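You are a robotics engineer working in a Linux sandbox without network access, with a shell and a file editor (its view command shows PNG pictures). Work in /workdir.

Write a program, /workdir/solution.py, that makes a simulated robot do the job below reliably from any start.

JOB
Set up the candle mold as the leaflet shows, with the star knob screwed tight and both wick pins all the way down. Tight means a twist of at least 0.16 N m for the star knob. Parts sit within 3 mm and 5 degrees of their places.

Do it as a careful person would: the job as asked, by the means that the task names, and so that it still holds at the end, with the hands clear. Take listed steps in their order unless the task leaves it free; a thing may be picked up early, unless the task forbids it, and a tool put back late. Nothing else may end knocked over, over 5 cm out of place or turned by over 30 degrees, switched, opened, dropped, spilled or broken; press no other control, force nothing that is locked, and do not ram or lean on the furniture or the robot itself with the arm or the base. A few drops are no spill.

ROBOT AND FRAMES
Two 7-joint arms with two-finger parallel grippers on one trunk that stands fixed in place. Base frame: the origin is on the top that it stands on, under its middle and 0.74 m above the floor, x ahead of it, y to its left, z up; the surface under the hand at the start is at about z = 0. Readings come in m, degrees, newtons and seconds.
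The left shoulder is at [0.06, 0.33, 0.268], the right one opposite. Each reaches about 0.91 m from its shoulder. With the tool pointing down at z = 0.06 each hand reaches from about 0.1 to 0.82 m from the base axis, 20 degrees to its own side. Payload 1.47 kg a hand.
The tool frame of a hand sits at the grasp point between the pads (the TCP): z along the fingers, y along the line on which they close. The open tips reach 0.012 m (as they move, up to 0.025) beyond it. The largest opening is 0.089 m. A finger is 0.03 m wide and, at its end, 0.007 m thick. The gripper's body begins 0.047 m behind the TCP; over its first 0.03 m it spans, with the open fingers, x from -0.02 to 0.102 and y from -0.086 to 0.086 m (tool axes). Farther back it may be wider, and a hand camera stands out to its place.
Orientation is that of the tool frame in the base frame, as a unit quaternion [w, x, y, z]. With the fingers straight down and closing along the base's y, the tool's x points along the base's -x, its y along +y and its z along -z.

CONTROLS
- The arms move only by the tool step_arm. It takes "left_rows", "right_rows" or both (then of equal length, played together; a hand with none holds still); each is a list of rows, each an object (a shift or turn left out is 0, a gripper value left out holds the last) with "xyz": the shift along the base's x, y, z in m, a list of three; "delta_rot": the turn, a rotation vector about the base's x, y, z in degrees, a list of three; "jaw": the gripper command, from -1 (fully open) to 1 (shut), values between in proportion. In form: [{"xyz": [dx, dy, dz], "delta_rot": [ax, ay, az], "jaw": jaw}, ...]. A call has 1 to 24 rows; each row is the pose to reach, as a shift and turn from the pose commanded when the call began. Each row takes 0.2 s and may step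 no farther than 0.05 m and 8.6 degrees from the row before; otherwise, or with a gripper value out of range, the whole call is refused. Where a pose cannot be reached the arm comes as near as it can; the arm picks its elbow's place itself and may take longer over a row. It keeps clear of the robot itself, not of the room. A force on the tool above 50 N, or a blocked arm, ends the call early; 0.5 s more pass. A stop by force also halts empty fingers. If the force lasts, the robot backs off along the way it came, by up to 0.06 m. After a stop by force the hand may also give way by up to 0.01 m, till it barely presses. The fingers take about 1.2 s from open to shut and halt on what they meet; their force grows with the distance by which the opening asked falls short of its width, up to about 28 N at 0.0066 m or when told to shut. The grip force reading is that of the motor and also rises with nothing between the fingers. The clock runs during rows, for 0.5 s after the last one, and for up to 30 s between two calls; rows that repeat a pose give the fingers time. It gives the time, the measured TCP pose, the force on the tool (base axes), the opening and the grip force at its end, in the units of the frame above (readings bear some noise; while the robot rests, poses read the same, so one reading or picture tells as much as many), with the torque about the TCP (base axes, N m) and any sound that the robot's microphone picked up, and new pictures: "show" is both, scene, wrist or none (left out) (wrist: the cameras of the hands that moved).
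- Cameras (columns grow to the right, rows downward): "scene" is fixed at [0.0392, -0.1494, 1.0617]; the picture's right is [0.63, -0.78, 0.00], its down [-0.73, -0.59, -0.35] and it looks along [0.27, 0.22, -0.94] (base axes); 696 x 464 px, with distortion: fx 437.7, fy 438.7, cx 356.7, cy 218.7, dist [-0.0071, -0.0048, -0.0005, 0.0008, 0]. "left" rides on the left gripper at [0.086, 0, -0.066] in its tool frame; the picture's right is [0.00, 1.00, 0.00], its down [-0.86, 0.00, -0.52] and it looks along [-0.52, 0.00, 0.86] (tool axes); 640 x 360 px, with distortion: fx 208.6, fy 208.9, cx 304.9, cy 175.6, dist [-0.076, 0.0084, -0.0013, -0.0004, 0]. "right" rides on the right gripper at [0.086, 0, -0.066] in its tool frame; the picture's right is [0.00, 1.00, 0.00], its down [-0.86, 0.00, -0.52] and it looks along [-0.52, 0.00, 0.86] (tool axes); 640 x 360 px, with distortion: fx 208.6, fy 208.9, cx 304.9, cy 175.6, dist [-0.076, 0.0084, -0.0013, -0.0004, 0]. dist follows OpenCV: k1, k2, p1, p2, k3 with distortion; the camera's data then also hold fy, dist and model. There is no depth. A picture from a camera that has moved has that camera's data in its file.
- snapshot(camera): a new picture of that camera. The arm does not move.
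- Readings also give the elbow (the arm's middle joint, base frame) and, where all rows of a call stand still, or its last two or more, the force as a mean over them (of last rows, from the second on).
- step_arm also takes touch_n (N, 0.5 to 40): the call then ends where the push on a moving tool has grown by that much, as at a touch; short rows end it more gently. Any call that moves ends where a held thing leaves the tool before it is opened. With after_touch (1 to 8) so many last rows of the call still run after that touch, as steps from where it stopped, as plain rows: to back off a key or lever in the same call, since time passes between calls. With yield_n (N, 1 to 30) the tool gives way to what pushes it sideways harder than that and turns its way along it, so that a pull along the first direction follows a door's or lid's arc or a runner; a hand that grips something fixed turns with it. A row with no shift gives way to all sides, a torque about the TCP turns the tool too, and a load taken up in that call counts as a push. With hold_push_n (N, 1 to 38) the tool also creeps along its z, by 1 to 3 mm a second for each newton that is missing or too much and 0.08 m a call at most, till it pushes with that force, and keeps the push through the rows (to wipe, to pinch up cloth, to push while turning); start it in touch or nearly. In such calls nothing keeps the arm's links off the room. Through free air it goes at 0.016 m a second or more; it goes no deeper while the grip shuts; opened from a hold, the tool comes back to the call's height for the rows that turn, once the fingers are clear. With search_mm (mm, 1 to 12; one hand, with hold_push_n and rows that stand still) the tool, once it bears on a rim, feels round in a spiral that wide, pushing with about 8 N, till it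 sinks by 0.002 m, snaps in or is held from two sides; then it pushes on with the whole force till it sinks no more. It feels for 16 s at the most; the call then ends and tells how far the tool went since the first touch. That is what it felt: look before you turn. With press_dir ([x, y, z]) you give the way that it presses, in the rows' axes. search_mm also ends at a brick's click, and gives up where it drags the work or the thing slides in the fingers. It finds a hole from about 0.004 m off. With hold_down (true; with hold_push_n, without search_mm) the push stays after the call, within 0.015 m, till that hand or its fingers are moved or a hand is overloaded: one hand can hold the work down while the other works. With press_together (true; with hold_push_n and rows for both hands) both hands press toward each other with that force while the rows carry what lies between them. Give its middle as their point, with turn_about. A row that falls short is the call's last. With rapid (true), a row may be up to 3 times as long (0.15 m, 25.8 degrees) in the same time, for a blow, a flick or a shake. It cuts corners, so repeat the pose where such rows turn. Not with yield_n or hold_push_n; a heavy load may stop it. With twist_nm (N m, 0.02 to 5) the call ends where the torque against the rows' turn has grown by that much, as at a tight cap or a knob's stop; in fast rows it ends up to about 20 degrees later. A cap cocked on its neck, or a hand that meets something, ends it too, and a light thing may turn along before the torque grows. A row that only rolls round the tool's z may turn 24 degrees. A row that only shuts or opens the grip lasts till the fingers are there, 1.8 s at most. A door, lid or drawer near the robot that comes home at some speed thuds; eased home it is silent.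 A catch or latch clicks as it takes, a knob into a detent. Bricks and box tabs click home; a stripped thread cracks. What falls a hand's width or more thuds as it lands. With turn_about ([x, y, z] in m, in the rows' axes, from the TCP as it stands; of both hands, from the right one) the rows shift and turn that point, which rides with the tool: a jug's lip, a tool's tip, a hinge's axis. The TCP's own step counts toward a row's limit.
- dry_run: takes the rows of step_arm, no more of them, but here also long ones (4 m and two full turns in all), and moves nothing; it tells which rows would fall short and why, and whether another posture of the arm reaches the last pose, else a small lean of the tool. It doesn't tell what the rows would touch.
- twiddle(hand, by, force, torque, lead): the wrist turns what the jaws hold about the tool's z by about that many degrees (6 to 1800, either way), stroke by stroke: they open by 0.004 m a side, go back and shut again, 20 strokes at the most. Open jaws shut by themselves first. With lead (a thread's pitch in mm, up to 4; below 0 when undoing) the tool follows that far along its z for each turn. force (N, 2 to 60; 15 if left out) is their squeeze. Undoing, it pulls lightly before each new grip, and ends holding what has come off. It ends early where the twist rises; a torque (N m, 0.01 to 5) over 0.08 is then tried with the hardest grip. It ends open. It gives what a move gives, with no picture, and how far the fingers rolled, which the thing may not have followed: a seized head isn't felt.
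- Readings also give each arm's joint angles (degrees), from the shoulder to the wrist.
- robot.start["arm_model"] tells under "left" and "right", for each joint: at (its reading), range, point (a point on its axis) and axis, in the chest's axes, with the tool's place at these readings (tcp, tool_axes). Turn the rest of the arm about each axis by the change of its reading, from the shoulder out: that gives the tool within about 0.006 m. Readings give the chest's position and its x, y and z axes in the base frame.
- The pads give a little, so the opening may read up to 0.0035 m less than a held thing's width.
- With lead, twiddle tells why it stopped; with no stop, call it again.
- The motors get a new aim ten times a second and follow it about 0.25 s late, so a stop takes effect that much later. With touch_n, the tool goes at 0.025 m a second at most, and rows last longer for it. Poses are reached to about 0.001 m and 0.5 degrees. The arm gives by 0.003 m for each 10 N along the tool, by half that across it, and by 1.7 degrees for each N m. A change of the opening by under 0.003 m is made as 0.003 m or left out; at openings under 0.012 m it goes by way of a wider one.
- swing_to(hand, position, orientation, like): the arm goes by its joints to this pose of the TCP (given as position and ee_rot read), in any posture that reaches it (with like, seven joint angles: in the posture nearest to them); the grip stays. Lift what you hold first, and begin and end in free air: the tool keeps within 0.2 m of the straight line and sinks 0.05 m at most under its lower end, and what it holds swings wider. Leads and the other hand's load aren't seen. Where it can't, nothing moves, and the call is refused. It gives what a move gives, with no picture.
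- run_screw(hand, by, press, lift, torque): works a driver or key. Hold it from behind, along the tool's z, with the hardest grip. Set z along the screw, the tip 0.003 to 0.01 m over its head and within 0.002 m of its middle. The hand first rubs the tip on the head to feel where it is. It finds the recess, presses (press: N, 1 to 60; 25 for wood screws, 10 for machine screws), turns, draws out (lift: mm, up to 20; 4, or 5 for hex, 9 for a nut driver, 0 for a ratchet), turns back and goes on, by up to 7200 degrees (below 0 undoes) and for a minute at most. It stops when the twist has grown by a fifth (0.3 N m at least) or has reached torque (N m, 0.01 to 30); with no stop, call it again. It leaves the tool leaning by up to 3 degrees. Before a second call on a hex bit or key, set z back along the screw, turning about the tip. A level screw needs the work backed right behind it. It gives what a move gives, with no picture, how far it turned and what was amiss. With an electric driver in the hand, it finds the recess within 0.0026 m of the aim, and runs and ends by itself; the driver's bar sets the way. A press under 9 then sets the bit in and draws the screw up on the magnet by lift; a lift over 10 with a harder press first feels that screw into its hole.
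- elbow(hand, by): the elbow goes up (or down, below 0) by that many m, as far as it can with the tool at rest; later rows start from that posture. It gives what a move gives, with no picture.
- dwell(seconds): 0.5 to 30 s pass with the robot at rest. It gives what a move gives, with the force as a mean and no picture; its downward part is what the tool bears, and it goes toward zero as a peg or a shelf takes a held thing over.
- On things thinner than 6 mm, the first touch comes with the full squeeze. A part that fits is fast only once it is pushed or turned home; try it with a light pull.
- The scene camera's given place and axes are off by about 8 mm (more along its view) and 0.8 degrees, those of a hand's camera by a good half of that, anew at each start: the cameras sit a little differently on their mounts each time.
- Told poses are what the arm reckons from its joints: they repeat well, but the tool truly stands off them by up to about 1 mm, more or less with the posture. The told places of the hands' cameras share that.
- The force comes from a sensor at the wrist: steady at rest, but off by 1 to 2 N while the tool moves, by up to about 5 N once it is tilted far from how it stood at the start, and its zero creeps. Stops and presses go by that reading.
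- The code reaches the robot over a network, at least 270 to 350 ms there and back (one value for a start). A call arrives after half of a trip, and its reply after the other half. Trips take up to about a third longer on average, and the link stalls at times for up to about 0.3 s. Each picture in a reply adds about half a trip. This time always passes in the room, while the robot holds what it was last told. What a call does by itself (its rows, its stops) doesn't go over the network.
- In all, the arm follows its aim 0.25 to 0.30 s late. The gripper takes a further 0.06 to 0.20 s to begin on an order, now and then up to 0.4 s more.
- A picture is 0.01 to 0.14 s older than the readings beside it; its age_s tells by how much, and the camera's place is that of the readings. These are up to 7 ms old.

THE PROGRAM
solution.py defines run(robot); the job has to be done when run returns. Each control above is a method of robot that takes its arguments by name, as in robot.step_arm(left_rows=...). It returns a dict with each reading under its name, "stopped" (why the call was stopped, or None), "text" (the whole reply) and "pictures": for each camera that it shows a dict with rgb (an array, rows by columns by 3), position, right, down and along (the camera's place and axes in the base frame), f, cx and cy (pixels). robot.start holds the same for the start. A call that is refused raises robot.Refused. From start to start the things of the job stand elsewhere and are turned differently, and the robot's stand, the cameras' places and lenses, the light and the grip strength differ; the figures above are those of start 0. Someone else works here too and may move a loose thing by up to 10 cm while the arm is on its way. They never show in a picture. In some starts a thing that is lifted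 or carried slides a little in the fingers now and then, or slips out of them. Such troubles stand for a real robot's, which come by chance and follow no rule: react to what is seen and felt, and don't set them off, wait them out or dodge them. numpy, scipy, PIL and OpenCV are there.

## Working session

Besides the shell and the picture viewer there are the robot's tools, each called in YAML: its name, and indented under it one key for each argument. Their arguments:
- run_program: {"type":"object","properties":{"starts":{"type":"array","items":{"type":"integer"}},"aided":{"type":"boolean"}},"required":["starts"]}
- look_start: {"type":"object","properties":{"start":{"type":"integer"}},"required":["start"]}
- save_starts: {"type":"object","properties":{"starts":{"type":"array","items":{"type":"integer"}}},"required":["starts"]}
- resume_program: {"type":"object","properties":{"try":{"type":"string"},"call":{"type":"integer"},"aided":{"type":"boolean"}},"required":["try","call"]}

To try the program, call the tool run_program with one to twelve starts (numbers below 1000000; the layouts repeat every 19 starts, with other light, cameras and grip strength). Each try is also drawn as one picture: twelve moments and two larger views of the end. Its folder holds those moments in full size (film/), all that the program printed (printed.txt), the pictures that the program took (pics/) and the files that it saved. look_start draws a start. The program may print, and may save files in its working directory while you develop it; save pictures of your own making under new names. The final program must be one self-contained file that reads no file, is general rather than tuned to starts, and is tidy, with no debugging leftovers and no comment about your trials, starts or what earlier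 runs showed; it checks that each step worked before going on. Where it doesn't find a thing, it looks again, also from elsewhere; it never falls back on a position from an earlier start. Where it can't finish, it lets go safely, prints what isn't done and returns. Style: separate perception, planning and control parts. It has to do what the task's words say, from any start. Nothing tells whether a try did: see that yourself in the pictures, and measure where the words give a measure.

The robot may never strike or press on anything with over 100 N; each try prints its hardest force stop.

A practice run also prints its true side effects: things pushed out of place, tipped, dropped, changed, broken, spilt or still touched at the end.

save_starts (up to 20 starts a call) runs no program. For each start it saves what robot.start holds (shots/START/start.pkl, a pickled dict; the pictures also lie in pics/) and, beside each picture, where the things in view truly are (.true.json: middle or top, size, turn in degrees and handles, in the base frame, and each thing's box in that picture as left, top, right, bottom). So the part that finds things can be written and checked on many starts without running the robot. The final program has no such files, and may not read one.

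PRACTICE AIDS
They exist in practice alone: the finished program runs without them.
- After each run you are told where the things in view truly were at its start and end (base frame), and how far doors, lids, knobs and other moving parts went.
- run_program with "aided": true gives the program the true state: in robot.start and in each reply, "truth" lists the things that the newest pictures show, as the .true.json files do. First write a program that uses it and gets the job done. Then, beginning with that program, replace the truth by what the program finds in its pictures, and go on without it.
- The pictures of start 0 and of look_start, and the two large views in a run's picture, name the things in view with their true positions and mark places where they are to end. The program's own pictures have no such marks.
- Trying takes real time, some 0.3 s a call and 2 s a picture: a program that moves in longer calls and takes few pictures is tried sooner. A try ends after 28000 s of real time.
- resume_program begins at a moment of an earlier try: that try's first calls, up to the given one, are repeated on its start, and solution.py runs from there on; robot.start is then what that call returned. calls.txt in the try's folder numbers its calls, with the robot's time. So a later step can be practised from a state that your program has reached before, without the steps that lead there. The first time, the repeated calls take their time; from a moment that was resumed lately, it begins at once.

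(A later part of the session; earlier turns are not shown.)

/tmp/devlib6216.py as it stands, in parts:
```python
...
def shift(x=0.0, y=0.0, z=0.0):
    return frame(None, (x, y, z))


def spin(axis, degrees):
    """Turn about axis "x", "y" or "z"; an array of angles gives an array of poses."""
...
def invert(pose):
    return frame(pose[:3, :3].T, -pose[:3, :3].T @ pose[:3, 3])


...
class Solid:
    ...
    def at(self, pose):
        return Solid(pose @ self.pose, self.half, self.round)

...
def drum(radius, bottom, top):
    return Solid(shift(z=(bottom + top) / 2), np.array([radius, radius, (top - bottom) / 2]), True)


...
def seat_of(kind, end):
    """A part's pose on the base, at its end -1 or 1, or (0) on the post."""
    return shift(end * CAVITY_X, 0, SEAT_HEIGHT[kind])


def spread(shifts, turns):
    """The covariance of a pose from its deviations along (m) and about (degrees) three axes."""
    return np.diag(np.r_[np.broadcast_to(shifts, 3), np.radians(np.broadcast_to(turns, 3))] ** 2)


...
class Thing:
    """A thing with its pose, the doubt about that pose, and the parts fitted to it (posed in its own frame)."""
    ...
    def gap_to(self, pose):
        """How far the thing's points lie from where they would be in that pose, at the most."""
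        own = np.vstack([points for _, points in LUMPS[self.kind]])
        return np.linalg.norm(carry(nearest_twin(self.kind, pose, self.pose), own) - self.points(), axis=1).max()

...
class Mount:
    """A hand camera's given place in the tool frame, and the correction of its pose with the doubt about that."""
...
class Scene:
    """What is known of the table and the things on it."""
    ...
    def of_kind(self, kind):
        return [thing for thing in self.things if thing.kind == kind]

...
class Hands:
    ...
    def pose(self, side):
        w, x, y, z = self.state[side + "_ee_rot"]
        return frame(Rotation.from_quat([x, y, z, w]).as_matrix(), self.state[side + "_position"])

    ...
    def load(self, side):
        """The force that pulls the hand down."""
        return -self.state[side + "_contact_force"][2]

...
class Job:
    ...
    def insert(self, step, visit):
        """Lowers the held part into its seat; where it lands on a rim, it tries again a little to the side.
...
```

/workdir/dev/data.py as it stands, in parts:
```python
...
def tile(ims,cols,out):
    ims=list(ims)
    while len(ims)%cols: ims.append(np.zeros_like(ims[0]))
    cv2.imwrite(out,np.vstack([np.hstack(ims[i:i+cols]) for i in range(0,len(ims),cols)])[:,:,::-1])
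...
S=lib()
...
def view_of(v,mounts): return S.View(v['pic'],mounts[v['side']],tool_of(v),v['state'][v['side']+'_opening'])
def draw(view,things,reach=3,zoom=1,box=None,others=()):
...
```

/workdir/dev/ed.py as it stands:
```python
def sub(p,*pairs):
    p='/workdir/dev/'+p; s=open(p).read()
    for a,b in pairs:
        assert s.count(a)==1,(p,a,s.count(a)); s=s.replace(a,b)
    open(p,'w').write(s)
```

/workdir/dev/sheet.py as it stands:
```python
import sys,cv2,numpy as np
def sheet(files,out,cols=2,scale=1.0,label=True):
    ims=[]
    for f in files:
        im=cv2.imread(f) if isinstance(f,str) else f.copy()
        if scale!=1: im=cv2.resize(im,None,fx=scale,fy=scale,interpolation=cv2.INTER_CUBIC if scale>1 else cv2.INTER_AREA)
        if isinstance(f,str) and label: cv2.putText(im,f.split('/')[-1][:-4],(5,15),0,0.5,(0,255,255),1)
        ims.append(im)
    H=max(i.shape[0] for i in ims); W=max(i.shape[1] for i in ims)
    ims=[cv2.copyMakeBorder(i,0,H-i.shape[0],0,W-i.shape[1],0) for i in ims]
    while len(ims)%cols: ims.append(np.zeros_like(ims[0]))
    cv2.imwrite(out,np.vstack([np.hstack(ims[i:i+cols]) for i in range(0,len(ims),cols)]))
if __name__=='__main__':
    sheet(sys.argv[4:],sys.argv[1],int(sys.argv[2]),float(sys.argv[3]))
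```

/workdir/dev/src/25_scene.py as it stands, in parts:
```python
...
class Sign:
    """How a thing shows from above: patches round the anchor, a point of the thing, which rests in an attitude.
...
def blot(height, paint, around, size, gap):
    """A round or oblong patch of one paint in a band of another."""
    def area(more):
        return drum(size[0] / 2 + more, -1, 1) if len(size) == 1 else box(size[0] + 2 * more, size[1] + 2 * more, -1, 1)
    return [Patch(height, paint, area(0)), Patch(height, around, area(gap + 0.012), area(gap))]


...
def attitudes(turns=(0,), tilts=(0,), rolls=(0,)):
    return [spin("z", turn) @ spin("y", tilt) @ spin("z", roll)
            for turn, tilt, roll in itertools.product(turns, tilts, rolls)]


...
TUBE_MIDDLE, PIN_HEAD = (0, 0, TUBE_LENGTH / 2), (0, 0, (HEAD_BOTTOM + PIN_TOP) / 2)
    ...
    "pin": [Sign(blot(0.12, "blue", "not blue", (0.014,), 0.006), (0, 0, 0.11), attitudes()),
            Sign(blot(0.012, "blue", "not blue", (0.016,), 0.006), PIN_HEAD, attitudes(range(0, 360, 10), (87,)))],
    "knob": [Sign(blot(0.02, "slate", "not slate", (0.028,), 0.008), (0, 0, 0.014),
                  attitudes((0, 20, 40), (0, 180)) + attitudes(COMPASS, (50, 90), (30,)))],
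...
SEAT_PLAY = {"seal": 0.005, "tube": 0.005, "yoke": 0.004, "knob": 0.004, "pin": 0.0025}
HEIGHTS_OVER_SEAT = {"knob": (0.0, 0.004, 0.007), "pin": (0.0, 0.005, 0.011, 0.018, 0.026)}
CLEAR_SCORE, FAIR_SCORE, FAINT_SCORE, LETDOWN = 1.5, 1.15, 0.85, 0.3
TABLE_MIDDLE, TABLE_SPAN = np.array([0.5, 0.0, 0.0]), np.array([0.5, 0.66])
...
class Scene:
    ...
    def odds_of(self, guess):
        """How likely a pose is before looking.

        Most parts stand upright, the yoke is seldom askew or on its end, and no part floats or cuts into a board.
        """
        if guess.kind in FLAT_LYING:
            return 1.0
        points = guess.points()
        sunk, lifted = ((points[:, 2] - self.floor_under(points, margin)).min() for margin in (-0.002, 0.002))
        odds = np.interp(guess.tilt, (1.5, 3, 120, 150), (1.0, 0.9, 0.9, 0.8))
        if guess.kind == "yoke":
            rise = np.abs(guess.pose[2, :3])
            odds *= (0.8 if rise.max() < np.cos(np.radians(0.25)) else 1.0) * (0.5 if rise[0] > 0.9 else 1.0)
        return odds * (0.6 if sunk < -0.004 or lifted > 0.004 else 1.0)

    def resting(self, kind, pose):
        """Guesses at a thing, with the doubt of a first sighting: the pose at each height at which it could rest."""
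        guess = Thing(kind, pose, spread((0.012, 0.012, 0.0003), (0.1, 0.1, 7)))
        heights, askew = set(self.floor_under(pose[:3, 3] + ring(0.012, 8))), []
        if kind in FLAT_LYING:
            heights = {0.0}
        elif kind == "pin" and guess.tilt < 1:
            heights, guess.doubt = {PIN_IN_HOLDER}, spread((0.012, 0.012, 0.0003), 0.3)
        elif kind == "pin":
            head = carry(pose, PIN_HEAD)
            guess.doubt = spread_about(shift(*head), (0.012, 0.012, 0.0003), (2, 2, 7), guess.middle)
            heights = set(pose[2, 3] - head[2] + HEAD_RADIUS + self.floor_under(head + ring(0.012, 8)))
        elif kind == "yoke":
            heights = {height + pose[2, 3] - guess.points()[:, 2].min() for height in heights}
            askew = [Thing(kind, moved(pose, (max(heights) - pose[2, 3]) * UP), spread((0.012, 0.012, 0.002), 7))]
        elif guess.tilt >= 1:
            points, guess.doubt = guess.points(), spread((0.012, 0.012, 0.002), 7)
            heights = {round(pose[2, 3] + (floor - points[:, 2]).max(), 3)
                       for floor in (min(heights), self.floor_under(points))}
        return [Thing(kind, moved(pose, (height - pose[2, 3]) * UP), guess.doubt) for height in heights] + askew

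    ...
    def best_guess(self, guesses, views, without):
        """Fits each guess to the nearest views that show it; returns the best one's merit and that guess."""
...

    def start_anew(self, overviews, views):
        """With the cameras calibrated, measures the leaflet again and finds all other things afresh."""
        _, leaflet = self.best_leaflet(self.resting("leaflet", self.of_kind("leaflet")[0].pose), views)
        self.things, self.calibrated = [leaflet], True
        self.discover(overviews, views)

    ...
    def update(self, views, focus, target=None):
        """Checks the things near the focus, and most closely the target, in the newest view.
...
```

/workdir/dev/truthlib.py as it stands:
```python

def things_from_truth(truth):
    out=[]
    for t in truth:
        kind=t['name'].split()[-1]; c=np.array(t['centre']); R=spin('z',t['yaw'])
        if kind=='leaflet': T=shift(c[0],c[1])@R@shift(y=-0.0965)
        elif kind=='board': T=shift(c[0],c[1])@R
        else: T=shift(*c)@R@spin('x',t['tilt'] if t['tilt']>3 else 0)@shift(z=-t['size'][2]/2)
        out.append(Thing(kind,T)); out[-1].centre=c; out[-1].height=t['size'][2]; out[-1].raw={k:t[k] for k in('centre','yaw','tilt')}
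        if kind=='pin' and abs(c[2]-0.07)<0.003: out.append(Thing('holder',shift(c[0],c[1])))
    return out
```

```bash
cd /workdir/runs; for s in 171 175 181 182; do echo "=== $s"; cat 040_start$s/printed.txt | cut -c1-300 | head -40; done; cat /workdir/dev/replay.py /workdir/dev/zlib_.py /workdir/dev/data.py | head -120
```

```text
=== 171
drops {'tube1': 'lift', 'pin-1': 'lift', 'pin1': 'hover'}
At the seal: things at the seal are not as they were.
At the seal: things at the seal are not as they were.
At the tube: the tube slipped out.
At the pin: the pin slipped out.
At the pin: the pin slipped out.
At the pin: no way was found to take the pin.
At the pin: no way was found to take the pin.
At the pin: no way was found to take the pin.
At the pin: no way was found to take the pin.
Not done: a pin is not fitted.
se:l0 se:l0 se:l0 se:l-30 tu:r10 tu:r60 tu:r-30 yo:r0 kn:r0 pi:r0 pi:r0 pi:r0 cpu 210
=== 175
drops {'pin1': 'lift', 'pin-1': 'mold', 'yoke0': 'lift'}
At the yoke: the yoke slipped out.
At the pin: the pin slipped out.
At the pin: the pin slipped out.
Not done: a pin is not fitted, a pin is not fitted.
se:l0 se:r0 tu:l0 tu:r-45 yo:r0 yo:r0 kn:l0 pi:l0 pi:r0* pi:r90* pi:r90* pi:r90* pi:r75* pi:r75* pi:r75* pi:r75* pi:r75* pi:r75* pi:r75* pi:r75* pi:r90* pi:r90* pi:r90* pi:r90* pi:r90* pi:r75* pi:r90* cpu 969
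=== 181
drops {'yoke0': 'mold', 'tube1': 'hover', 'seal-1': 'hover'}
At the seal: the seal slipped out.
At the tube: the right hand did not arrive: it fell short.
At the yoke: the yoke slipped out.
At the yoke: no yoke was found.
At the yoke: no yoke was found.
At the yoke: no yoke was found.
At the yoke: no yoke was found.
Not done: a yoke is not fitted, a knob is not fitted, a pin is not fitted, a pin is not fitted, the knob is not tight.
se:r10 se:r0 se:l-40 tu:r10 tu:r-30 tu:l0 yo:r0 cpu 108
=== 182
drops {'pin1': 'mold', 'yoke0': 'lift', 'pin-1': 'lift'}
At the yoke: the yoke slipped out.
At the pin: the pin slipped out.
At the pin: things at the pin are not as they were.
At the pin: things at the pin are not as they were.
At the pin: things at the pin are not as they were.
At the pin: things at the pin are not as they were.
At the pin: the pin slipped out.
At the pin: the pin does not sit in its place.
At the pin: no way was found to take the pin.
At the pin: no way was found to take the pin.
At the pin: no way was found to take the pin.
Not done: a pin is not fitted.
se:r10 se:r0 tu:l0 tu:r10 yo:r0 yo:r0 kn:l10* kn:l0 pi:l0 pi:r0 pi:r90* pi:l0 pi:r85* pi:r90* pi:r90* pi:l-60 cpu 142
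"""Replays the survey of a real run from its pickled views: gives scene, mounts."""
from data import *
import re
def replay(run):
    V=load(run); L=open(f'/workdir/runs/{run}/log.txt').read(); n=len(re.findall(r'view\d+',L[:L.index('<< survey')]))
    start=pickle.load(open('/workdir/shots/%d/start.pkl'%(int(run.split('start')[1])%19),'rb'))
    arms={h:S.Arm(h,start) for h in S.SIDES}; sc=S.Scene([a.column(0.065) for a in arms.values()]); M=new_mounts()
    for h in S.SIDES: M[h].place=next(S.carry(S.invert(tool_of(v)),v['pic']['position']) for v in V if v['side']==h)
    W=[view_of(v,M) for v in V]; ov=W[:4]; sc.map_table(ov); sc.discover(ov,ov,("leaflet","base","board","seal","yoke"))
    for h in S.SIDES: sc.calibrate(M[h],[w for w in W[:n] if w.mount is M[h]])
    sc.start_anew(ov,W[:n])
    return V,W,sc,M,n,arms
from data import *
def cached(run):
    C=pickle.load(open(f'/workdir/cache/{run}.pkl','rb')); V=load(run)
    sc=S.Scene([S.drum(0.065,0,0.33).at(S.shift(*c[:2])) for c in C['cols']]); sc.outline,sc.spots,sc.bare_spots,sc.calibrated=C['outline'],C['spots'],C['bare'],True
    sc.things=[S.Thing(*t) for t in C['things']]; M={h:S.Mount(*m) for h,m in C['mounts'].items()}
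    return sc,[view_of(v,M) for v in V],C['n']
CRUNS=sorted(f.split('/')[-1][:-4] for f in glob.glob('/workdir/cache/*.pkl'))
import pickle,glob,sys,json,numpy as np,cv2
sys.path.insert(0,'/workdir/dev')
from sheet import sheet
np.set_printoptions(precision=4,suppress=True,linewidth=200)
def load(run):
    fs=sorted(glob.glob(f'/workdir/runs/{run}/view*.pkl'))
    return [pickle.load(open(f,'rb')) for f in fs] if fs else pickle.load(open(f'/workdir/runs/{run}/log.pkl','rb'))
def tile(ims,cols,out):
    ims=list(ims)
    while len(ims)%cols: ims.append(np.zeros_like(ims[0]))
    cv2.imwrite(out,np.vstack([np.hstack(ims[i:i+cols]) for i in range(0,len(ims),cols)])[:,:,::-1])
RUNS=sorted(r.split('/')[-1] for r in glob.glob('/workdir/runs/009*'))
import subprocess,importlib.util
def lib():
    src=''.join(open(f).read() for f in sorted(glob.glob('/workdir/dev/'+__import__('os').environ.get('SRC','src')+'/[0-5]*.py')))+open('/workdir/dev/truthlib.py').read()
    import os,types; m=types.ModuleType('devlib'); f='/tmp/devlib%d.py'%os.getpid(); open(f,'w').write(src); sys.modules['devlib']=m; exec(compile(src,f,'exec'),m.__dict__); return m
S=lib()
def tool_of(v,side=None):
    side=side or v['side']; w,x,y,z=v['state'][side+'_ee_rot']; return S.frame(S.Rotation.from_quat([x,y,z,w]).as_matrix(),v['state'][side+'_position'])
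def new_mounts(): return {h:S.Mount(np.array([0.086,0,-0.066])) for h in S.SIDES}
def view_of(v,mounts): return S.View(v['pic'],mounts[v['side']],tool_of(v),v['state'][v['side']+'_opening'])
def draw(view,things,reach=3,zoom=1,box=None,others=()):
    im=view.rgb; x0=y0=0
    if box is not None:
        c=view.pixels(box[0][None])[0]; x0=int(np.clip(c[0]-box[1],0,640-2*box[1])); y0=int(np.clip(c[1]-box[2],0,360-2*box[2])); im=im[y0:y0+2*box[2],x0:x0+2*box[1]]
    im=cv2.resize(im,None,fx=zoom,fy=zoom,interpolation=cv2.INTER_CUBIC)
    mem=[(t,k,p,[s.at(p) for s in S.SOLIDS[k]]) for t in list(things)+[o for o in others if o not in things] for k,p in t.members()]
    for t,k,p,own in mem:
        if k=='holder' or t not in things: continue
        P,sl,off,sure=S.find_edges(view,k,p,[s for m in mem if m[3] is not own for s in m[3]],reach)
        if len(P):
            for u,o,s in zip((view.pixels(P)-(x0,y0)+0.5)*zoom-0.5,off,sure):
                good=s*np.exp(-o*o/2); cv2.circle(im,tuple(np.round(u).astype(int).tolist()),int(zoom>2),(0,255,0) if good>0.4 else (255,0,255),-1)
    return im
```

```bash
cd /workdir/runs; for s in 171 175 181 182; do echo "=== $s"; grep -n -A14 "## DROP" 040_start$s/log.txt | cut -c1-220 | tail -34; done; for s in 17{1,3,4,5,6,7,8,9} 18{0,1,2}; do echo $s $(head -1 040_start$s/printed.txt); done
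```

```text
=== 171
223-   c117 view37
224-   c118 t252 swing r   -> [465.5, -263.5, 425.7] F[-0.6, 0.3, 0.1] Tz-0.01 op66.9/0 
--
418:## DROP pin [273.8, 281.7, 269.9]
419-   c219 t570 step_ r 1x jaw=0.28  -> [273.7, 280.9, 269.1] F[0.0, 0.0, 0.3] Tz0.0 op31.5/0  SOUND thud
420-   c220 t572 step_ r 1x jaw=1.0  -> [273.7, 280.9, 269.1] F[0.1, 0.1, 0.3] Tz-0.01 op0.0/22 
421-   c221 view60
422->> check_hold 
423-!! check_hold Moved the pin slipped out
424-!! take Moved the pin slipped out
425-   c222 t574 step_ r 1x jaw=0.28  -> [273.7, 280.9, 269.0] F[0.1, 0.1, 0.4] Tz0.0 op31.9/0 
426->> search 
427-   c223 view61
428-<< search [('base', [261.0, 128.0, 68.0], 0), ('pin', [271.0, -81.0, 69.0], 1), ('pin', [270.0, 277.0, 70.0], 0)]
429->> fetch 
430-<< fetch 83
431->> take ('pi:r0', 1.4)
432-   c224 t579 swing r   -> [271.2, -81.9, 188.5] F[0.1, 0.3, 0.4] Tz0.0 op31.9/0 
--
512:## DROP pin [264.8, 85.2, 266.1]
513-   c259 t634 step_ r 1x jaw=0.28  -> [265.1, 85.0, 266.2] F[0.2, 0.2, 0.1] Tz0.0 op31.5/0  SOUND thud
514-   c260 t636 step_ r 1x jaw=1.0  -> [265.1, 85.0, 266.2] F[0.3, 0.2, 0.2] Tz0.0 op0.0/22 
515-   c261 view72
516->> check_hold 
517-!! check_hold Moved the pin slipped out
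518-!! look_at Moved the pin slipped out
519-!! sight Moved the pin slipped out
520-!! insert Moved the pin slipped out
521-!! deliver Moved the pin slipped out
522-   c262 t638 step_ r 2x xyz=[0.4, -0.8, 3.3] delta_rot=[1.65, 0.08, 0.07]  -> [265.7, 84.0, 269.5] F[0.1, 0.3, 0.1] Tz0.0 op0.0/21 
523-   c263 t639 step_ r 1x jaw=0.28  -> [265.6, 84.0, 269.6] F[0.1, 0.3, 0.0] Tz0.0 op31.9/0 
524->> search 
525-   c264 view73
526-<< search [('base', [261.0, 129.0, 68.0], 0), ('pin', [265.0, 80.0, 70.0], 0)]
=== 175
241:## DROP yoke [274.7, 32.2, 174.9]
242-   c128 t260 step_ r 1x jaw=0.15  -> [274.7, 32.4, 174.9] F[-0.1, 0.2, 0.3] Tz0.0 op38.4/0  SOUND thud
243-   c129 t262 step_ r 1x jaw=1.0  -> [274.6, 32.3, 174.8] F[-0.1, 0.2, 0.3] Tz-0.01 op0.0/18 
244-   c130 view37
245->> check_hold 
246-!! check_hold Moved the yoke slipped out
247-!! take Moved the yoke slipped out
248-   c131 t264 step_ r 1x jaw=0.15  -> [274.7, 32.3, 174.8] F[-0.1, 0.2, 0.2] Tz-0.01 op37.9/0 
249->> search 
250-   c132 view38
251-<< search [('base', [479.0, -54.0, 68.0], 0), ('yoke', [263.0, 38.0, 18.0], 0)]
252->> fetch 
253-<< fetch 31
254->> take ('yo:r0', 2.3)
255-   c133 t269 swing r   -> [262.6, 37.6, 174.7] F[-0.4, -0.3, 0.3] Tz0.0 op37.9/0 
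--
390:## DROP pin [436.6, -40.1, 269.0]
391-   c202 t514 step_ l 1x jaw=0.28  -> [436.7, -40.1, 269.2] F[0.2, 0.0, 0.7] Tz0.01 op31.6/0 
392-   c203 t516 step_ l 1x jaw=1.0  -> [436.7, -40.1, 269.2] F[0.2, 0.0, 0.7] Tz0.0 op0.0/19 
393-   c204 view54
394->> check_hold 
395-!! check_hold Moved the pin slipped out
396-!! look_at Moved the pin slipped out
397-!! sight Moved the pin slipped out
398-!! insert Moved the pin slipped out
399-!! deliver Moved the pin slipped out
400-   c205 t518 step_ l 1x jaw=0.28  -> [436.7, -40.1, 269.2] F[0.2, 0.0, 0.6] Tz0.0 op31.9/0 
401->> search 
402-   c206 view55
403-<< search [('base', [480.0, -54.0, 68.0], 0), ('pin', [682.0, -29.0, 69.0], 1), ('pin', [435.0, -39.0, 70.0], 0)]
404->> fetch 
=== 181
74->> search 
75-   c46 view16
--
266:## DROP tube [280.1, 168.1, 116.0]
267-   c130 t274 step_ r 1x jaw=-0.5  -> [280.0, 167.9, 115.6] F[0.5, 0.1, 0.1] Tz-0.02 op66.8/0 
268-   c131 t276 step_ r 1x jaw=1.0  -> [280.0, 167.9, 115.5] F[0.6, 0.1, 0.4] Tz-0.03 op48.4/28 
269-   c132 view40
270->> check_hold 
271-<< check_hold (None, [0.3, 0.31, 0.32, 0.22])
272-<< look_at ('base', None, 0.79)
273-<< sight ([279.5, 168.1, 98.1], [35.1, -0.3, 69.8])
274-   c133 t278 step_ r 1x xyz=[-0.3, 0.2, -6.7] delta_rot=[-0.08, -0.03, 0.04]  -> [280.2, 168.6, 115.4] F[-0.7, -3.8, 11.9] Tz-0.01 op48.4/28 
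275-!! insert Trouble the right hand did not arrive: it fell short
276-!! deliver Trouble the right hand did not arrive: it fell short
277-   c134 t279 step_ r 4x xyz=[0.6, 0.6, 107.6] delta_rot=[0.19, 0.04, 0.03]  -> [280.3, 169.4, 216.7] F[0.7, 0.1, -0.7] Tz-0.03 op48.4/28 
278->> deliver 
279->> set_down 
280-   c135 t283 swing r   -> [464.3, -161.2, 362.3] F[0.7, -0.1, -0.7] Tz0.02 op48.4/27 
--
363:## DROP yoke [260.0, 123.9, 175.4]
364-   c177 t358 step_ r 1x jaw=0.15  -> [259.8, 124.4, 175.5] F[0.4, -0.4, 0.0] Tz0.0 op37.6/0 
365-   c178 t360 step_ r 1x jaw=1.0  -> [259.8, 124.4, 175.3] F[0.4, -0.2, 0.0] Tz0.0 op0.0/23 
366-   c179 view52
367->> check_hold 
368-!! check_hold Moved the yoke slipped out
369-!! look_at Moved the yoke slipped out
370-!! sight Moved the yoke slipped out
371-!! insert Moved the yoke slipped out
372-!! deliver Moved the yoke slipped out
373-   c180 t362 step_ r 1x jaw=0.15  -> [259.8, 124.4, 175.3] F[0.4, -0.4, 0.1] Tz0.0 op38.0/0 
374->> search 
375-   c181 view53
376-   c182 t366 swing r   -> [319.9, -200.4, 379.7] F[0.5, -0.3, 0.4] Tz0.0 op38.0/0 
377-   c183 view54
=== 182
248->> take ('yo:r0', 2.4)
249-   c127 t239 swing r   -> [275.7, 28.0, 175.5] F[0.1, -0.1, -0.4] Tz0.0 op38.0/0 
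--
408:## DROP pin [317.8, -27.5, 268.6]
409-   c213 t509 step_ l 1x jaw=0.28  -> [317.9, -27.9, 268.8] F[-0.4, 0.5, 0.4] Tz0.01 op31.5/0  SOUND thud
410-   c214 t511 step_ l 1x jaw=1.0  -> [317.9, -27.9, 268.7] F[-0.4, 0.6, 0.3] Tz0.01 op0.0/23 
411-   c215 view58
412->> check_hold 
413-!! check_hold Moved the pin slipped out
414-!! take Moved the pin slipped out
415-   c216 t513 step_ l 1x jaw=0.28  -> [317.9, -27.9, 268.7] F[-0.4, 0.7, 0.4] Tz0.01 op31.9/0 
416->> search 
417-   c217 view59
418-<< search [('base', [481.0, -50.0, 68.0], 0), ('pin', [679.0, -31.0, 69.0], 1), ('pin', [287.0, -38.0, 16.0], 87)]
419->> fetch 
420-<< fetch 38
421->> take ('pi:r0', 1.1)
422-   c218 t516 step_ r 1x jaw=0.28  -> [199.4, -600.4, 400.3] F[0.0, 0.0, -0.5] Tz-0.03 op32.3/0 
--
533:## DROP pin [440.2, -203.1, 174.5]
534-   c269 t636 step_ r 1x jaw=0.51  -> [440.3, -202.9, 175.6] F[-0.2, 0.3, -0.2] Tz-0.04 op22.1/0  SOUND thud
535-   c270 t638 step_ r 1x jaw=1.0  -> [440.3, -202.9, 175.6] F[0.1, 0.2, 0.0] Tz-0.04 op0.0/22 
536-   c271 view73
537->> check_hold 
538-!! check_hold Moved the pin slipped out
539-!! set_down Moved the pin slipped out
540-!! deliver Moved the pin slipped out
541-   c272 t640 step_ r 1x jaw=0.51  -> [440.3, -202.9, 175.5] F[0.0, 0.3, 0.0] Tz-0.04 op22.1/0 
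542->> search 
543-   c273 view74
544-<< search [('base', [482.0, -49.0, 68.0], 0), ('pin', [453.0, -226.0, 7.0], 87)]
545->> fetch 
546-<< fetch 79
547->> take ('pi:l-60', 10.3)
171 drops {'tube1': 'lift', 'pin-1': 'lift', 'pin1': 'hover'}
173 drops {'yoke0': 'lift', 'seal-1': 'mold', 'pin1': 'lift'}
174 drops {'tube1': 'lift', 'pin1': 'mid', 'seal-1': 'mid'}
175 drops {'pin1': 'lift', 'pin-1': 'mold', 'yoke0': 'lift'}
176 drops {'seal1': 'lift', 'seal-1': 'hover', 'tube1': 'mid'}
177 drops {'seal1': 'lift', 'tube-1': 'mold', 'knob0': 'mold'}
178 drops {'tube-1': 'mid', 'knob0': 'lift', 'seal-1': 'mid'}
179 drops {'seal-1': 'lift', 'pin-1': 'lift', 'tube-1': 'lift'}
180 drops {'seal1': 'mold', 'knob0': 'mid', 'tube1': 'hover'}
181 drops {'yoke0': 'mold', 'tube1': 'hover', 'seal-1': 'hover'}
182 drops {'pin1': 'mold', 'yoke0': 'lift', 'pin-1': 'lift'}
```

```bash
cd /workdir/runs; grep -n -B45 -A22 "does not sit" 040_start182/log.txt | cut -c1-220
```

```text
551->> look_at 
552-   c277 view75
553-<< look_at ('pin', None, 0.54)
554-   c278 t658 step_ l 3x xyz=[-0.0, -0.0, -107.8]  -> [416.3, -170.1, 67.7] F[-0.7, 0.5, 0.4] Tz0.03 op31.9/0 
555->> look_at 
556-   c279 view76
557-<< look_at ('pin', None, 0.58)
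558-   c280 t661 step_ l 6x xyz=[8.7, -15.8, -35.5] delta_rot=[0.31, 0.0, -0.1] {'touch_n': 5} -> [425.0, -185.8, 31.5] F[-0.2, 0.3, -0.4] Tz0.01 op31.9/0 
559-   c281 t664 step_ l 1x jaw=1.0  -> [424.9, -186.3, 32.3] F[-1.0, 1.3, 2.4] Tz0.02 op13.7/27 
560-   c282 t665 step_ l 5x xyz=[0.0, 0.0, 145.9] delta_rot=[-0.31, -0.0, 0.1]  -> [424.2, -186.1, 177.6] F[-0.4, 0.1, 0.1] Tz0.02 op13.7/27 
561-   c283 view77
562->> check_hold 
563-<< check_hold (None, [0.36, 0.38, 0.38, 0.39])
564->> deliver 
565-   c284 t670 swing l   -> [411.7, -58.7, 281.1] F[-0.4, 1.1, 0.6] Tz-0.16 op13.7/28 
566-   c285 t671 swing l   -> [411.9, -58.6, 255.9] F[-0.6, 1.5, 1.3] Tz-0.2 op13.7/28 
567->> insert 
568->> sight 
569->> look_at 
570-   c286 view78
571->> check_hold 
572-<< check_hold (None, [0.39, 0.41, 0.41, 0.41])
573-<< look_at ('base', None, 0.66)
574-report yoke 0.7 [-0.1, -0.1, -0.0] 0.1
575-<< sight ([414.1, -56.7, 132.0], [84.2, 1.2, 76.6])
576-   c287 t673 step_ l 1x xyz=[2.0, 2.2, -3.2] delta_rot=[-0.15, -0.0, -0.24]  -> [414.2, -55.8, 252.5] F[-0.7, 1.6, 0.8] Tz-0.22 op13.7/28 
577->> sight 
578->> look_at 
579-   c288 view79
580->> check_hold 
581-<< check_hold (None, [0.38, 0.39, 0.4, 0.41])
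582-<< look_at ('base', None, 0.68)
583-report yoke 0.65 [0.0, -0.1, 0.0] 0.1
584-<< sight ([414.5, -57.0, 132.0], [84.2, 0.7, 76.7])
585-   c289 t675 step_ l 3x xyz=[0.5, -0.3, -22.0] delta_rot=[0.05, 0.01, 0.38]  -> [415.1, -57.2, 230.3] F[-0.7, 1.6, 1.1] Tz-0.21 op13.7/28 
586->> lower 
587-   c290 t678 step_ l 9x xyz=[0.0, 0.0, -8.0] {'touch_n': 3} -> [414.9, -56.8, 222.6] F[-0.4, 1.5, 0.8] Tz-0.19 op13.7/28 
588-   c291 t682 step_ l 17x xyz=[0.0, 0.0, -66.6] {'touch_n': 3} -> [414.4, -57.0, 155.6] F[-0.6, 1.3, 0.7] Tz-0.17 op13.7/28 
589-   c292 t685 step_ l 10x xyz=[0.0, 0.0, -9.6] {'touch_n': 3} -> [414.0, -57.1, 146.7] F[-0.4, 1.1, 0.7] Tz-0.13 op13.7/28 
590-   c293 t686 step_ l 3x xyz=[0.0, 0.0, 0.0] {'hold_push_n': 5} -> [414.3, -57.1, 143.6] F[-0.8, 1.3, 0.8] Tz-0.17 op13.7/28 
591-<< lower -4.4
592-   c294 t688 step_ l 1x jaw=0.28  -> [414.3, -57.1, 143.7] F[-0.9, 1.5, 0.7] Tz-0.21 op31.5/0 
593-   c295 t689 step_ l 3x xyz=[-33.6, -8.3, 20.1]  -> [381.0, -65.3, 163.6] F[-0.5, 0.8, 1.1] Tz-0.13 op31.5/0 
594-   c296 view80
595-report pin 0.48 [0.0, -0.1, -0.4] 0.0
596:!! deliver Trouble the pin does not sit in its place
597-   c297 t691 step_ l 1x xyz=[-2.3, -1.8, 22.0] delta_rot=[0.15, -0.08, -0.14]  -> [379.0, -67.0, 185.7] F[-0.2, 1.4, 0.5] Tz-0.18 op31.5/0 
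598->> search 
599-   c298 view81
600-   c299 t694 swing l   -> [319.5, 200.0, 379.8] F[-0.5, 1.1, -0.1] Tz-0.03 op31.5/0 
601-   c300 view82
602-   c301 t698 swing l   -> [500.0, -0.1, 380.0] F[-1.0, 0.3, -0.2] Tz0.03 op31.5/0 
603-   c302 view83
604-   c303 t701 swing l   -> [460.8, 422.3, 425.6] F[-0.7, 0.5, 0.2] Tz0.01 op31.5/0 
605-   c304 t704 swing l   -> [200.9, 600.6, 400.0] F[-0.4, 1.0, -0.2] Tz0.01 op31.5/0 
606-   c305 t706 swing r   -> [319.5, -199.7, 379.7] F[-0.1, 0.2, -0.1] Tz-0.04 op22.1/0 
607-   c306 view84
608-   c307 t710 swing r   -> [500.3, 0.2, 379.6] F[-0.5, -0.1, -0.2] Tz-0.05 op22.1/0 
609-   c308 view85
610-<< search [('base', [486.0, -50.0, 68.0], 0), ('pin', [436.0, -51.0, 70.0], 0)]
611->> fetch 
612-!! fetch Stuck no way was found to take the pin
613->> search 
614-   c309 view86
615-   c310 t732 swing r   -> [319.9, -200.5, 380.1] F[-0.1, 0.0, 0.2] Tz-0.02 op22.1/0 
616-   c311 view87
617-   c312 t736 swing r   -> [499.9, 0.2, 379.9] F[-0.2, 0.0, -0.2] Tz-0.04 op22.1/0 
618-   c313 view88
```

```bash
cd /workdir/runs; sed -n 418,532p 040_start182/log.txt | cut -c1-200 | grep -v "^   c.*\(step_\|swing\)" | head -120; cat > /tmp/k.py <<'E'
import pickle,sys,numpy as np
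np.set_printoptions(precision=1,suppress=True,linewidth=200)
run=sys.argv[1]
for n in map(int,sys.argv[2:]):
    v=pickle.load(open(f'/workdir/runs/{run}/view{n:03d}.pkl','rb'))
    print(n,v['side'],[(k,(p[:3,3]*1000).round().tolist(),round(float(np.degrees(np.arctan2(p[1,2],p[0,2]))))) for k,p,*_ in v['known']['things'] if k in('pin','board','holder')])
E
python3 /tmp/k.py 040_start182 60 61 62 63 64 65 66 67 68 69 70 71 72
```

```text
<< search [('base', [481.0, -50.0, 68.0], 0), ('pin', [679.0, -31.0, 69.0], 1), ('pin', [287.0, -38.0, 16.0], 87)]
>> fetch 
<< fetch 38
>> take ('pi:r0', 1.1)
>> look_at 
   c223 view60
<< look_at ('pin', None, 0.72)
>> look_at 
   c225 view61
<< look_at ('pin', None, 0.7)
   c229 view62
>> check_hold 
<< check_hold (None, [0.41, 0.42, 0.43, 0.41])
>> deliver 
>> insert 
>> sight 
>> look_at 
   c231 view63
>> check_hold 
<< check_hold (None, [0.54, 0.55, 0.57, 0.58])
<< look_at ('base', None, 0.7)
report yoke 0.86 [-0.4, -0.1, -0.0] 0.2
<< sight ([529.8, -47.7, 144.7], [-3.1, 0.9, 123.9])
>> sight 
>> look_at 
   c233 view64
>> check_hold 
<< check_hold (None, [0.55, 0.57, 0.58, 0.59])
<< look_at ('base', None, 0.7)
report yoke 0.9 [-0.3, -0.0, -0.0] 0.1
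<< sight ([529.1, -47.6, 144.8], [-3.5, 1.1, 123.9])
>> lower 
<< lower 0.1
   c241 view65
report pin 0.94 [0.0, 0.2, 0.1] 0.1
>> fetch 
<< fetch 43
>> take ('pi:r90*', 6.7)
>> look_at 
   c245 view66
!! look_at Moved things at the pin are not as they were
!! take Moved things at the pin are not as they were
>> fetch 
<< fetch 44
>> take ('pi:l0', 1.3)
>> look_at 
   c250 view67
!! look_at Moved things at the pin are not as they were
!! take Moved things at the pin are not as they were
>> fetch 
<< fetch 66
>> take ('pi:r85*', 6.5)
>> look_at 
   c256 view68
!! look_at Moved things at the pin are not as they were
!! take Moved things at the pin are not as they were
>> fetch 
<< fetch 70
>> take ('pi:r90*', 5.5)
>> look_at 
   c259 view69
!! look_at Moved things at the pin are not as they were
!! take Moved things at the pin are not as they were
>> fetch 
<< fetch 72
>> take ('pi:r90*', 6.6)
>> look_at 
   c261 view70
<< look_at ('pin', None, 0.44)
>> look_at 
   c263 view71
<< look_at ('pin', None, 0.3)
   c267 view72
>> check_hold 
<< check_hold (None, [0.16, 0.17, 0.18, 0.32])
>> deliver 
>> set_down 
60 right [('board', [275.0, -41.0, -0.0], 49), ('board', [725.0, -43.0, -0.0], 41), ('holder', [321.0, -28.0, 0.0], 0), ('pin', [679.0, -30.0, 10.0], -65), ('holder', [681.0, -29.0, 0.0], 0), ('pin', [257.0, -91.0, 11.0], 62)]
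61 right [('board', [275.0, -41.0, -0.0], 49), ('board', [725.0, -39.0, -0.0], -121), ('holder', [321.0, -28.0, 0.0], 0), ('pin', [681.0, -29.0, 11.0], 22), ('holder', [681.0, -29.0, 0.0], 0), ('pin', [257.0, -91.0, 11.0], 62)]
62 right [('board', [275.0, -41.0, -0.0], 49), ('board', [726.0, -40.0, -0.0], -91), ('holder', [321.0, -28.0, 0.0], 0), ('pin', [646.0, -46.0, 146.0], -72), ('holder', [681.0, -29.0, 0.0], 0), ('pin', [257.0, -91.0, 11.0], 62)]
63 right [('board', [275.0, -41.0, -0.0], 49), ('board', [726.0, -40.0, -0.0], -91), ('holder', [321.0, -28.0, 0.0], 0), ('pin', [529.0, -49.0, 144.0], -161), ('holder', [681.0, -29.0, 0.0], 0), ('pin', [257.0, -91.0, 11.0], 62)]
64 right [('board', [275.0, -41.0, -0.0], 49), ('board', [726.0, -40.0, -0.0], -91), ('holder', [321.0, -28.0, 0.0], 0), ('pin', [529.0, -49.0, 142.0], -158), ('holder', [681.0, -29.0, 0.0], 0), ('pin', [257.0, -91.0, 11.0], 62)]
65 right [('board', [275.0, -41.0, -0.0], 49), ('board', [726.0, -40.0, -0.0], -91), ('holder', [321.0, -28.0, 0.0], 0), ('pin', [529.0, -48.0, 21.0], 135), ('holder', [681.0, -29.0, 0.0], 0), ('pin', [257.0, -91.0, 11.0], 62)]
66 right [('board', [275.0, -41.0, -0.0], 49), ('board', [726.0, -40.0, -0.0], -91), ('holder', [321.0, -28.0, 0.0], 0), ('holder', [681.0, -29.0, 0.0], 0), ('pin', [257.0, -91.0, 11.0], 62)]
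67 left [('board', [275.0, -39.0, -0.0], -52), ('board', [726.0, -40.0, -0.0], -91), ('holder', [321.0, -28.0, 0.0], 0), ('holder', [681.0, -29.0, 0.0], 0), ('pin', [319.0, -2.0, 11.0], 64)]
68 right [('board', [273.0, -42.0, -0.0], 72), ('board', [726.0, -40.0, -0.0], -91), ('holder', [321.0, -28.0, 0.0], 0), ('holder', [681.0, -29.0, 0.0], 0), ('pin', [260.0, -84.0, 10.0], 56)]
69 right [('board', [275.0, -40.0, -0.0], -81), ('board', [726.0, -40.0, -0.0], -91), ('holder', [321.0, -28.0, 0.0], 0), ('holder', [681.0, -29.0, 0.0], 0), ('pin', [232.0, -118.0, 10.0], 52)]
70 right [('board', [275.0, -40.0, -0.0], -24), ('board', [726.0, -40.0, -0.0], -91), ('holder', [321.0, -28.0, 0.0], 0), ('holder', [681.0, -29.0, 0.0], 0), ('pin', [248.0, -97.0, 10.0], 53)]
71 right [('board', [276.0, -39.0, -0.0], -28), ('board', [726.0, -40.0, -0.0], -91), ('holder', [321.0, -28.0, 0.0], 0), ('holder', [681.0, -29.0, 0.0], 0), ('pin', [247.0, -98.0, 10.0], 53)]
72 right [('board', [277.0, -39.0, -0.0], -15), ('board', [726.0, -40.0, -0.0], -91), ('holder', [321.0, -28.0, 0.0], 0), ('holder', [681.0, -29.0, 0.0], 0), ('pin', [244.0, -101.0, 150.0], 53)]
```

```bash
cd /workdir/dev; cat > kn.py <<'E'
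from data import *
def known(run,n):
    v=pickle.load(open(f'/workdir/runs/{run}/view{n:03d}.pkl','rb')); K=v['known']
    sc=S.Scene([S.drum(0.065,0,0.33).at(S.shift(*c[:2])) for c in K['cols']]); sc.outline,sc.bare_spots,sc.calibrated=K['outline'],K['bare'],True
    for k,p,d,f,held in K['things']:
        sc.things.append(S.Thing(k,p,d,[S.Thing(*x) for x in f]))
        if held: sc.held=sc.things[-1]
    sc.last_fitted=[S.Thing(*x) for x in K['last']]
    M={h:S.Mount(*m) for h,m in K['mounts'].items()}
    return sc,view_of(v,M),M
E
cat > /tmp/b.py <<'E'
import sys; sys.path.insert(0,'/workdir/dev')
from kn import *
ims=[]
for n in (59,66,67,68,69,70):
    sc,w,M=known('040_start182',n); sc2,_,_=known('040_start182',n+1)
    pin=sc2.of_kind('pin')[-1]
    ims.append(draw(w,[pin],zoom=2,box=(pin.middle,150,100),others=sc.things[:0]))
tile(ims,3,'/tmp/b.png')
E
OMP_NUM_THREADS=1 python3 /tmp/b.py
```

```text
(no output)
```

View /tmp/b.png

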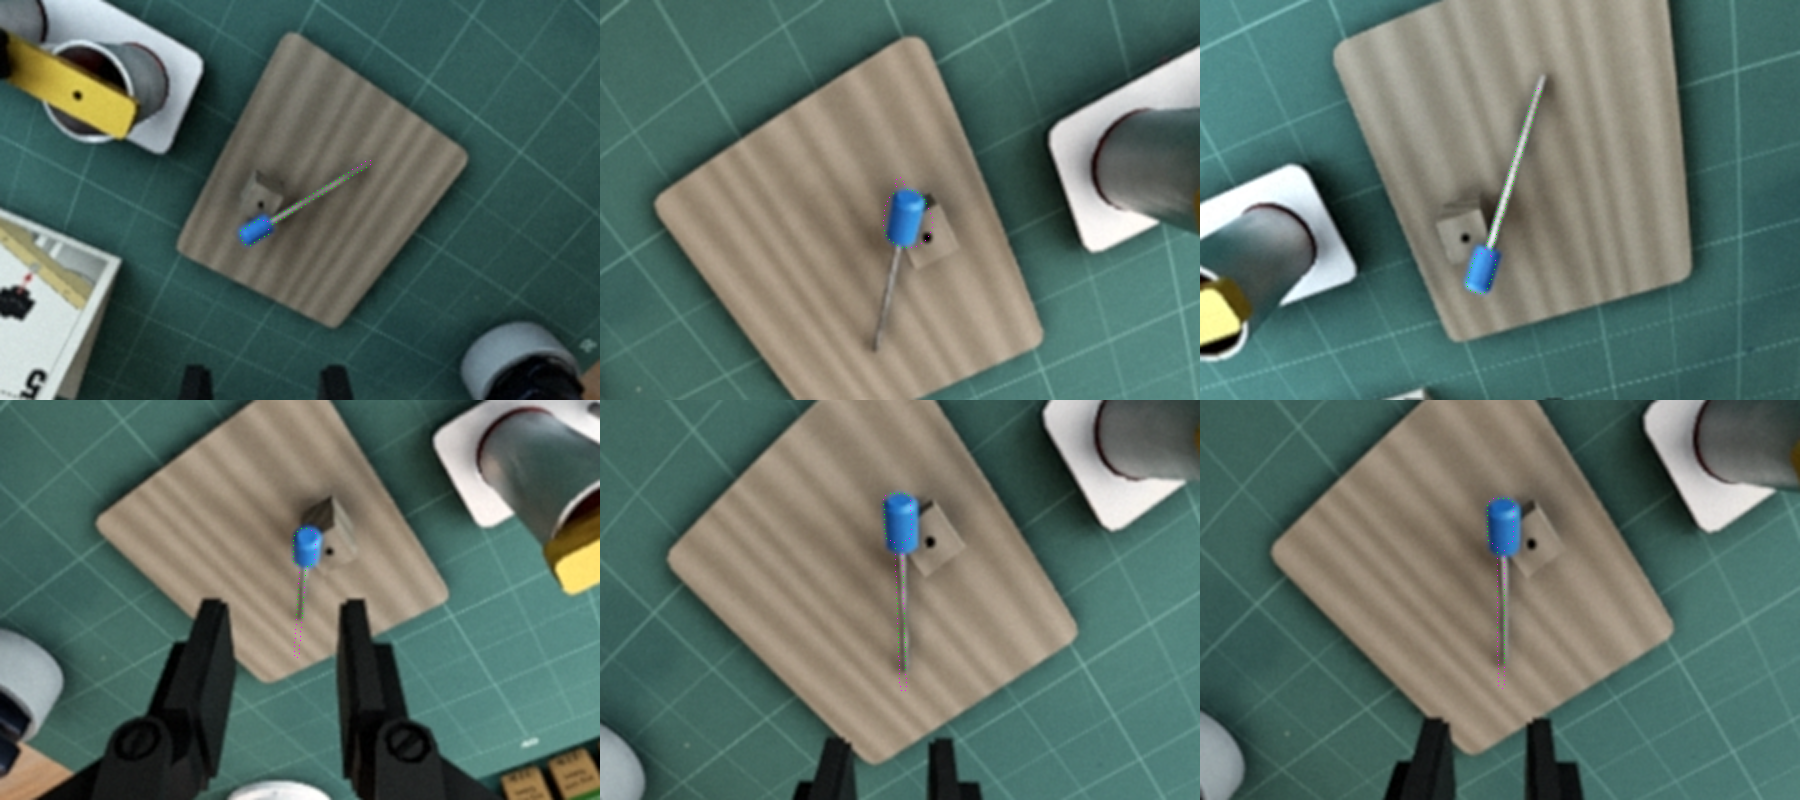

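```bash
cd /workdir/dev; cp -r src src_bak_040; cat > /tmp/e1.py <<'E'
import sys; sys.path.insert(0,'/workdir/dev')
from ed import sub
sub('src/25_scene.py',
('''            Sign(blot(0.012, "blue", "not blue", (0.016,), 0.006), PIN_HEAD, attitudes(range(0, 360, 10), (87,)))],
''','''            *(Sign(blot(height, "blue", "not blue", (0.016,), 0.006), PIN_HEAD, attitudes(range(0, 360, 10), (tilt,)))
              for height, tilt in ((0.012, 87), (0.055, 65)))],
'''),
('''        elif kind == "pin":
            head = carry''','''        elif kind == "pin" and guess.tilt > 80:
            head = carry'''),
('''        Most parts stand upright, the yoke is seldom askew or on its end, and no part floats or cuts into a board.
''','''        Most parts stand upright, a pin seldom leans, the yoke is seldom askew or on its end, and no part floats
        or cuts into a board.
'''),
('''        if guess.kind == "yoke":
            rise =''','''        if guess.kind == "pin" and 15 < guess.tilt < 78:
            odds *= 0.85
        if guess.kind == "yoke":
            rise ='''),
('''    def start_anew(self, overviews, views):''','''    def look_on_mold(self, kind, end, views):
        """Looks for a lost part that has dropped into its seat high up on the mold, or is caught near that.

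        It counts as fitted if it is all the way in; the knob has to be screwed on in any case.
        """
        mold = self.of_kind("base")[0]
        seat = mold.pose @ seat_of(kind, end)
        guesses = [Thing(kind, seat @ offset, spread((0.002, 0.002, 0.004), 4)) for offset in CAUGHT[kind]]
        merit, guess = self.best_guess(guesses, views, None)
        if merit > CAUGHT_MERIT and kind != "knob" and guess.gap_to(seat) < SEAT_PLAY[kind] + 0.001:
            mold.fitted.append(Thing(kind, seat_of(kind, end)))
        elif merit > CAUGHT_MERIT:
            self.things.append(guess)

    def start_anew(self, overviews, views):'''),
('''CLEAR_SCORE, FAIR_SCORE,''','''CAUGHT = {"yoke": [shift(z=height) @ spin("z", turn) for height, turn in ((0, 0), (0.006, -8), (0.006, 0), (0.006, 8))],
          "knob": [shift(z=height) @ turn for height in (0.0, 0.006) for turn in attitudes((0, 20, 40))],
          "pin": [shift(0, aside, height) for aside in (0, -0.013, 0.013) for height in (0, 0.008, 0.018)]}
CAUGHT_MERIT = 0.2
CLEAR_SCORE, FAIR_SCORE,'''))
E
python3 /tmp/e1.py; cat > z8.py <<'E'
from kn import *
import re
# positives: parts that truly dropped into their seats; negatives: other searches after drops
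def test(run,n,kind,end,more=()):
    sc,w,M=known(run,n); mold=sc.of_kind('base')[0]
    if sc.held: sc.things.remove(sc.held); sc.held=None
    mold.fitted=[f for f in mold.fitted if not (f.kind==kind and round(f.pose[0,3]/S.CAVITY_X)==end)]
    W=[w]+[view_of(pickle.load(open(f'/workdir/runs/{run}/view{m:03d}.pkl','rb')),M) for m in more]
    sc.update([w],mold.middle)
    seat=mold.pose@S.seat_of(kind,end)
    g=[S.Thing(kind,seat@o,S.spread((0.002,0.002,0.004),4)) for o in S.CAUGHT[kind]]
    m,g=sc.best_guess(g,W,None); T=S.invert(seat)@g.pose
    print(run,n,more,kind,end,'merit %.2f'%m,'gap %.1f'%(g.gap_to(seat)*1000),(T[:3,3]*1000).round(1),'tilt %.1f'%g.tilt)
if __name__=='__main__':
    test('040_start171',73,'pin',1); test('040_start175',55,'pin',-1); test('040_start181',53,'yoke',0); test('040_start181',53,'yoke',0,(54,55,56))
    test('040_start182',81,'pin',-1);test('040_start182',81,'pin',-1,(82,83,84,85)); test('040_start182',82,'pin',-1,(83,84,85))
    print('neg')
    test('040_start171',61,'pin',-1); test('040_start175',38,'yoke',0); test('040_start175',55,'pin',1);test('040_start182',59,'pin',-1)
E
OMP_NUM_THREADS=1 python3 z8.py; grep -n -A16 "## DROP knob" ../runs/040_start177/log.txt | cut -c1-200
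```

```text
040_start171 73 () pin 1 merit 0.56 gap 1.1 [ 0.6  0.4 -0.9] tilt 0.3
040_start175 55 () pin -1 merit 0.57 gap 1.9 [-1.7 -0.  -0.9] tilt 1.1
040_start181 53 () yoke 0 merit 0.36 gap 2.7 [-1.5 -0.1 -1.8] tilt 0.4
040_start181 53 (54, 55, 56) yoke 0 merit 0.40 gap 0.5 [-0.   0.1 -0.3] tilt 0.8
040_start182 81 () pin -1 merit 0.06 gap 22.2 [-0.1 13.5 17.6] tilt 2.5
040_start182 81 (82, 83, 84, 85) pin -1 merit 0.47 gap 2.4 [-1.6  0.9  1.2] tilt 1.9
040_start182 82 (83, 84, 85) pin -1 merit 0.46 gap 2.2 [-1.6  0.8  1.3] tilt 1.6
neg
040_start171 61 () pin -1 merit 0.08 gap 22.4 [ 0. 13. 18.] tilt 0.2
040_start175 38 () yoke 0 merit 0.00 gap 0.0 [0. 0. 0.] tilt 0.0
040_start175 55 () pin 1 merit 0.00 gap 15.3 [  0. -13.   8.] tilt 0.0
040_start182 59 () pin -1 merit 0.06 gap 22.1 [ 0.1 12.8 18. ] tilt 0.8
394:## DROP knob [556.7, 64.0, 180.2]
395-   c195 t347 step_ l 1x jaw=-0.12  -> [557.1, 64.1, 180.0] F[0.5, 0.3, 0.3] Tz-0.02 op50.0/0  SOUND thud
396-   c196 t349 step_ l 1x jaw=1.0  -> [557.4, 63.8, 181.0] F[0.2, 0.2, 0.2] Tz-0.01 op0.0/22 
397-   c197 view63
398->> check_hold 
399-!! check_hold Moved the knob slipped out
400-!! set_down Moved the knob slipped out
401-!! deliver Moved the knob slipped out
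402-   c198 t352 step_ l 1x jaw=-0.12  -> [557.4, 63.9, 180.9] F[0.4, 0.3, 0.2] Tz-0.01 op49.3/0 
403->> search 
404-   c199 view64
405-<< search [('base', [517.0, -50.0, 68.0], 0), ('knob', [652.0, 88.0, 11.0], 0)]
406->> fetch 
407-<< fetch 40
408->> take ('kn:r10*', 4.3)
409-   c200 t356 step_ r 1x jaw=-0.12  -> [199.7, -600.3, 400.9] F[0.1, -0.2, 0.8] Tz0.0 op50.0/0 
410-   c201 t358 swing l   -> [557.3, 64.5, 320.7] F[0.1, 0.2, 0.5] Tz-0.01 op49.3/0 
```

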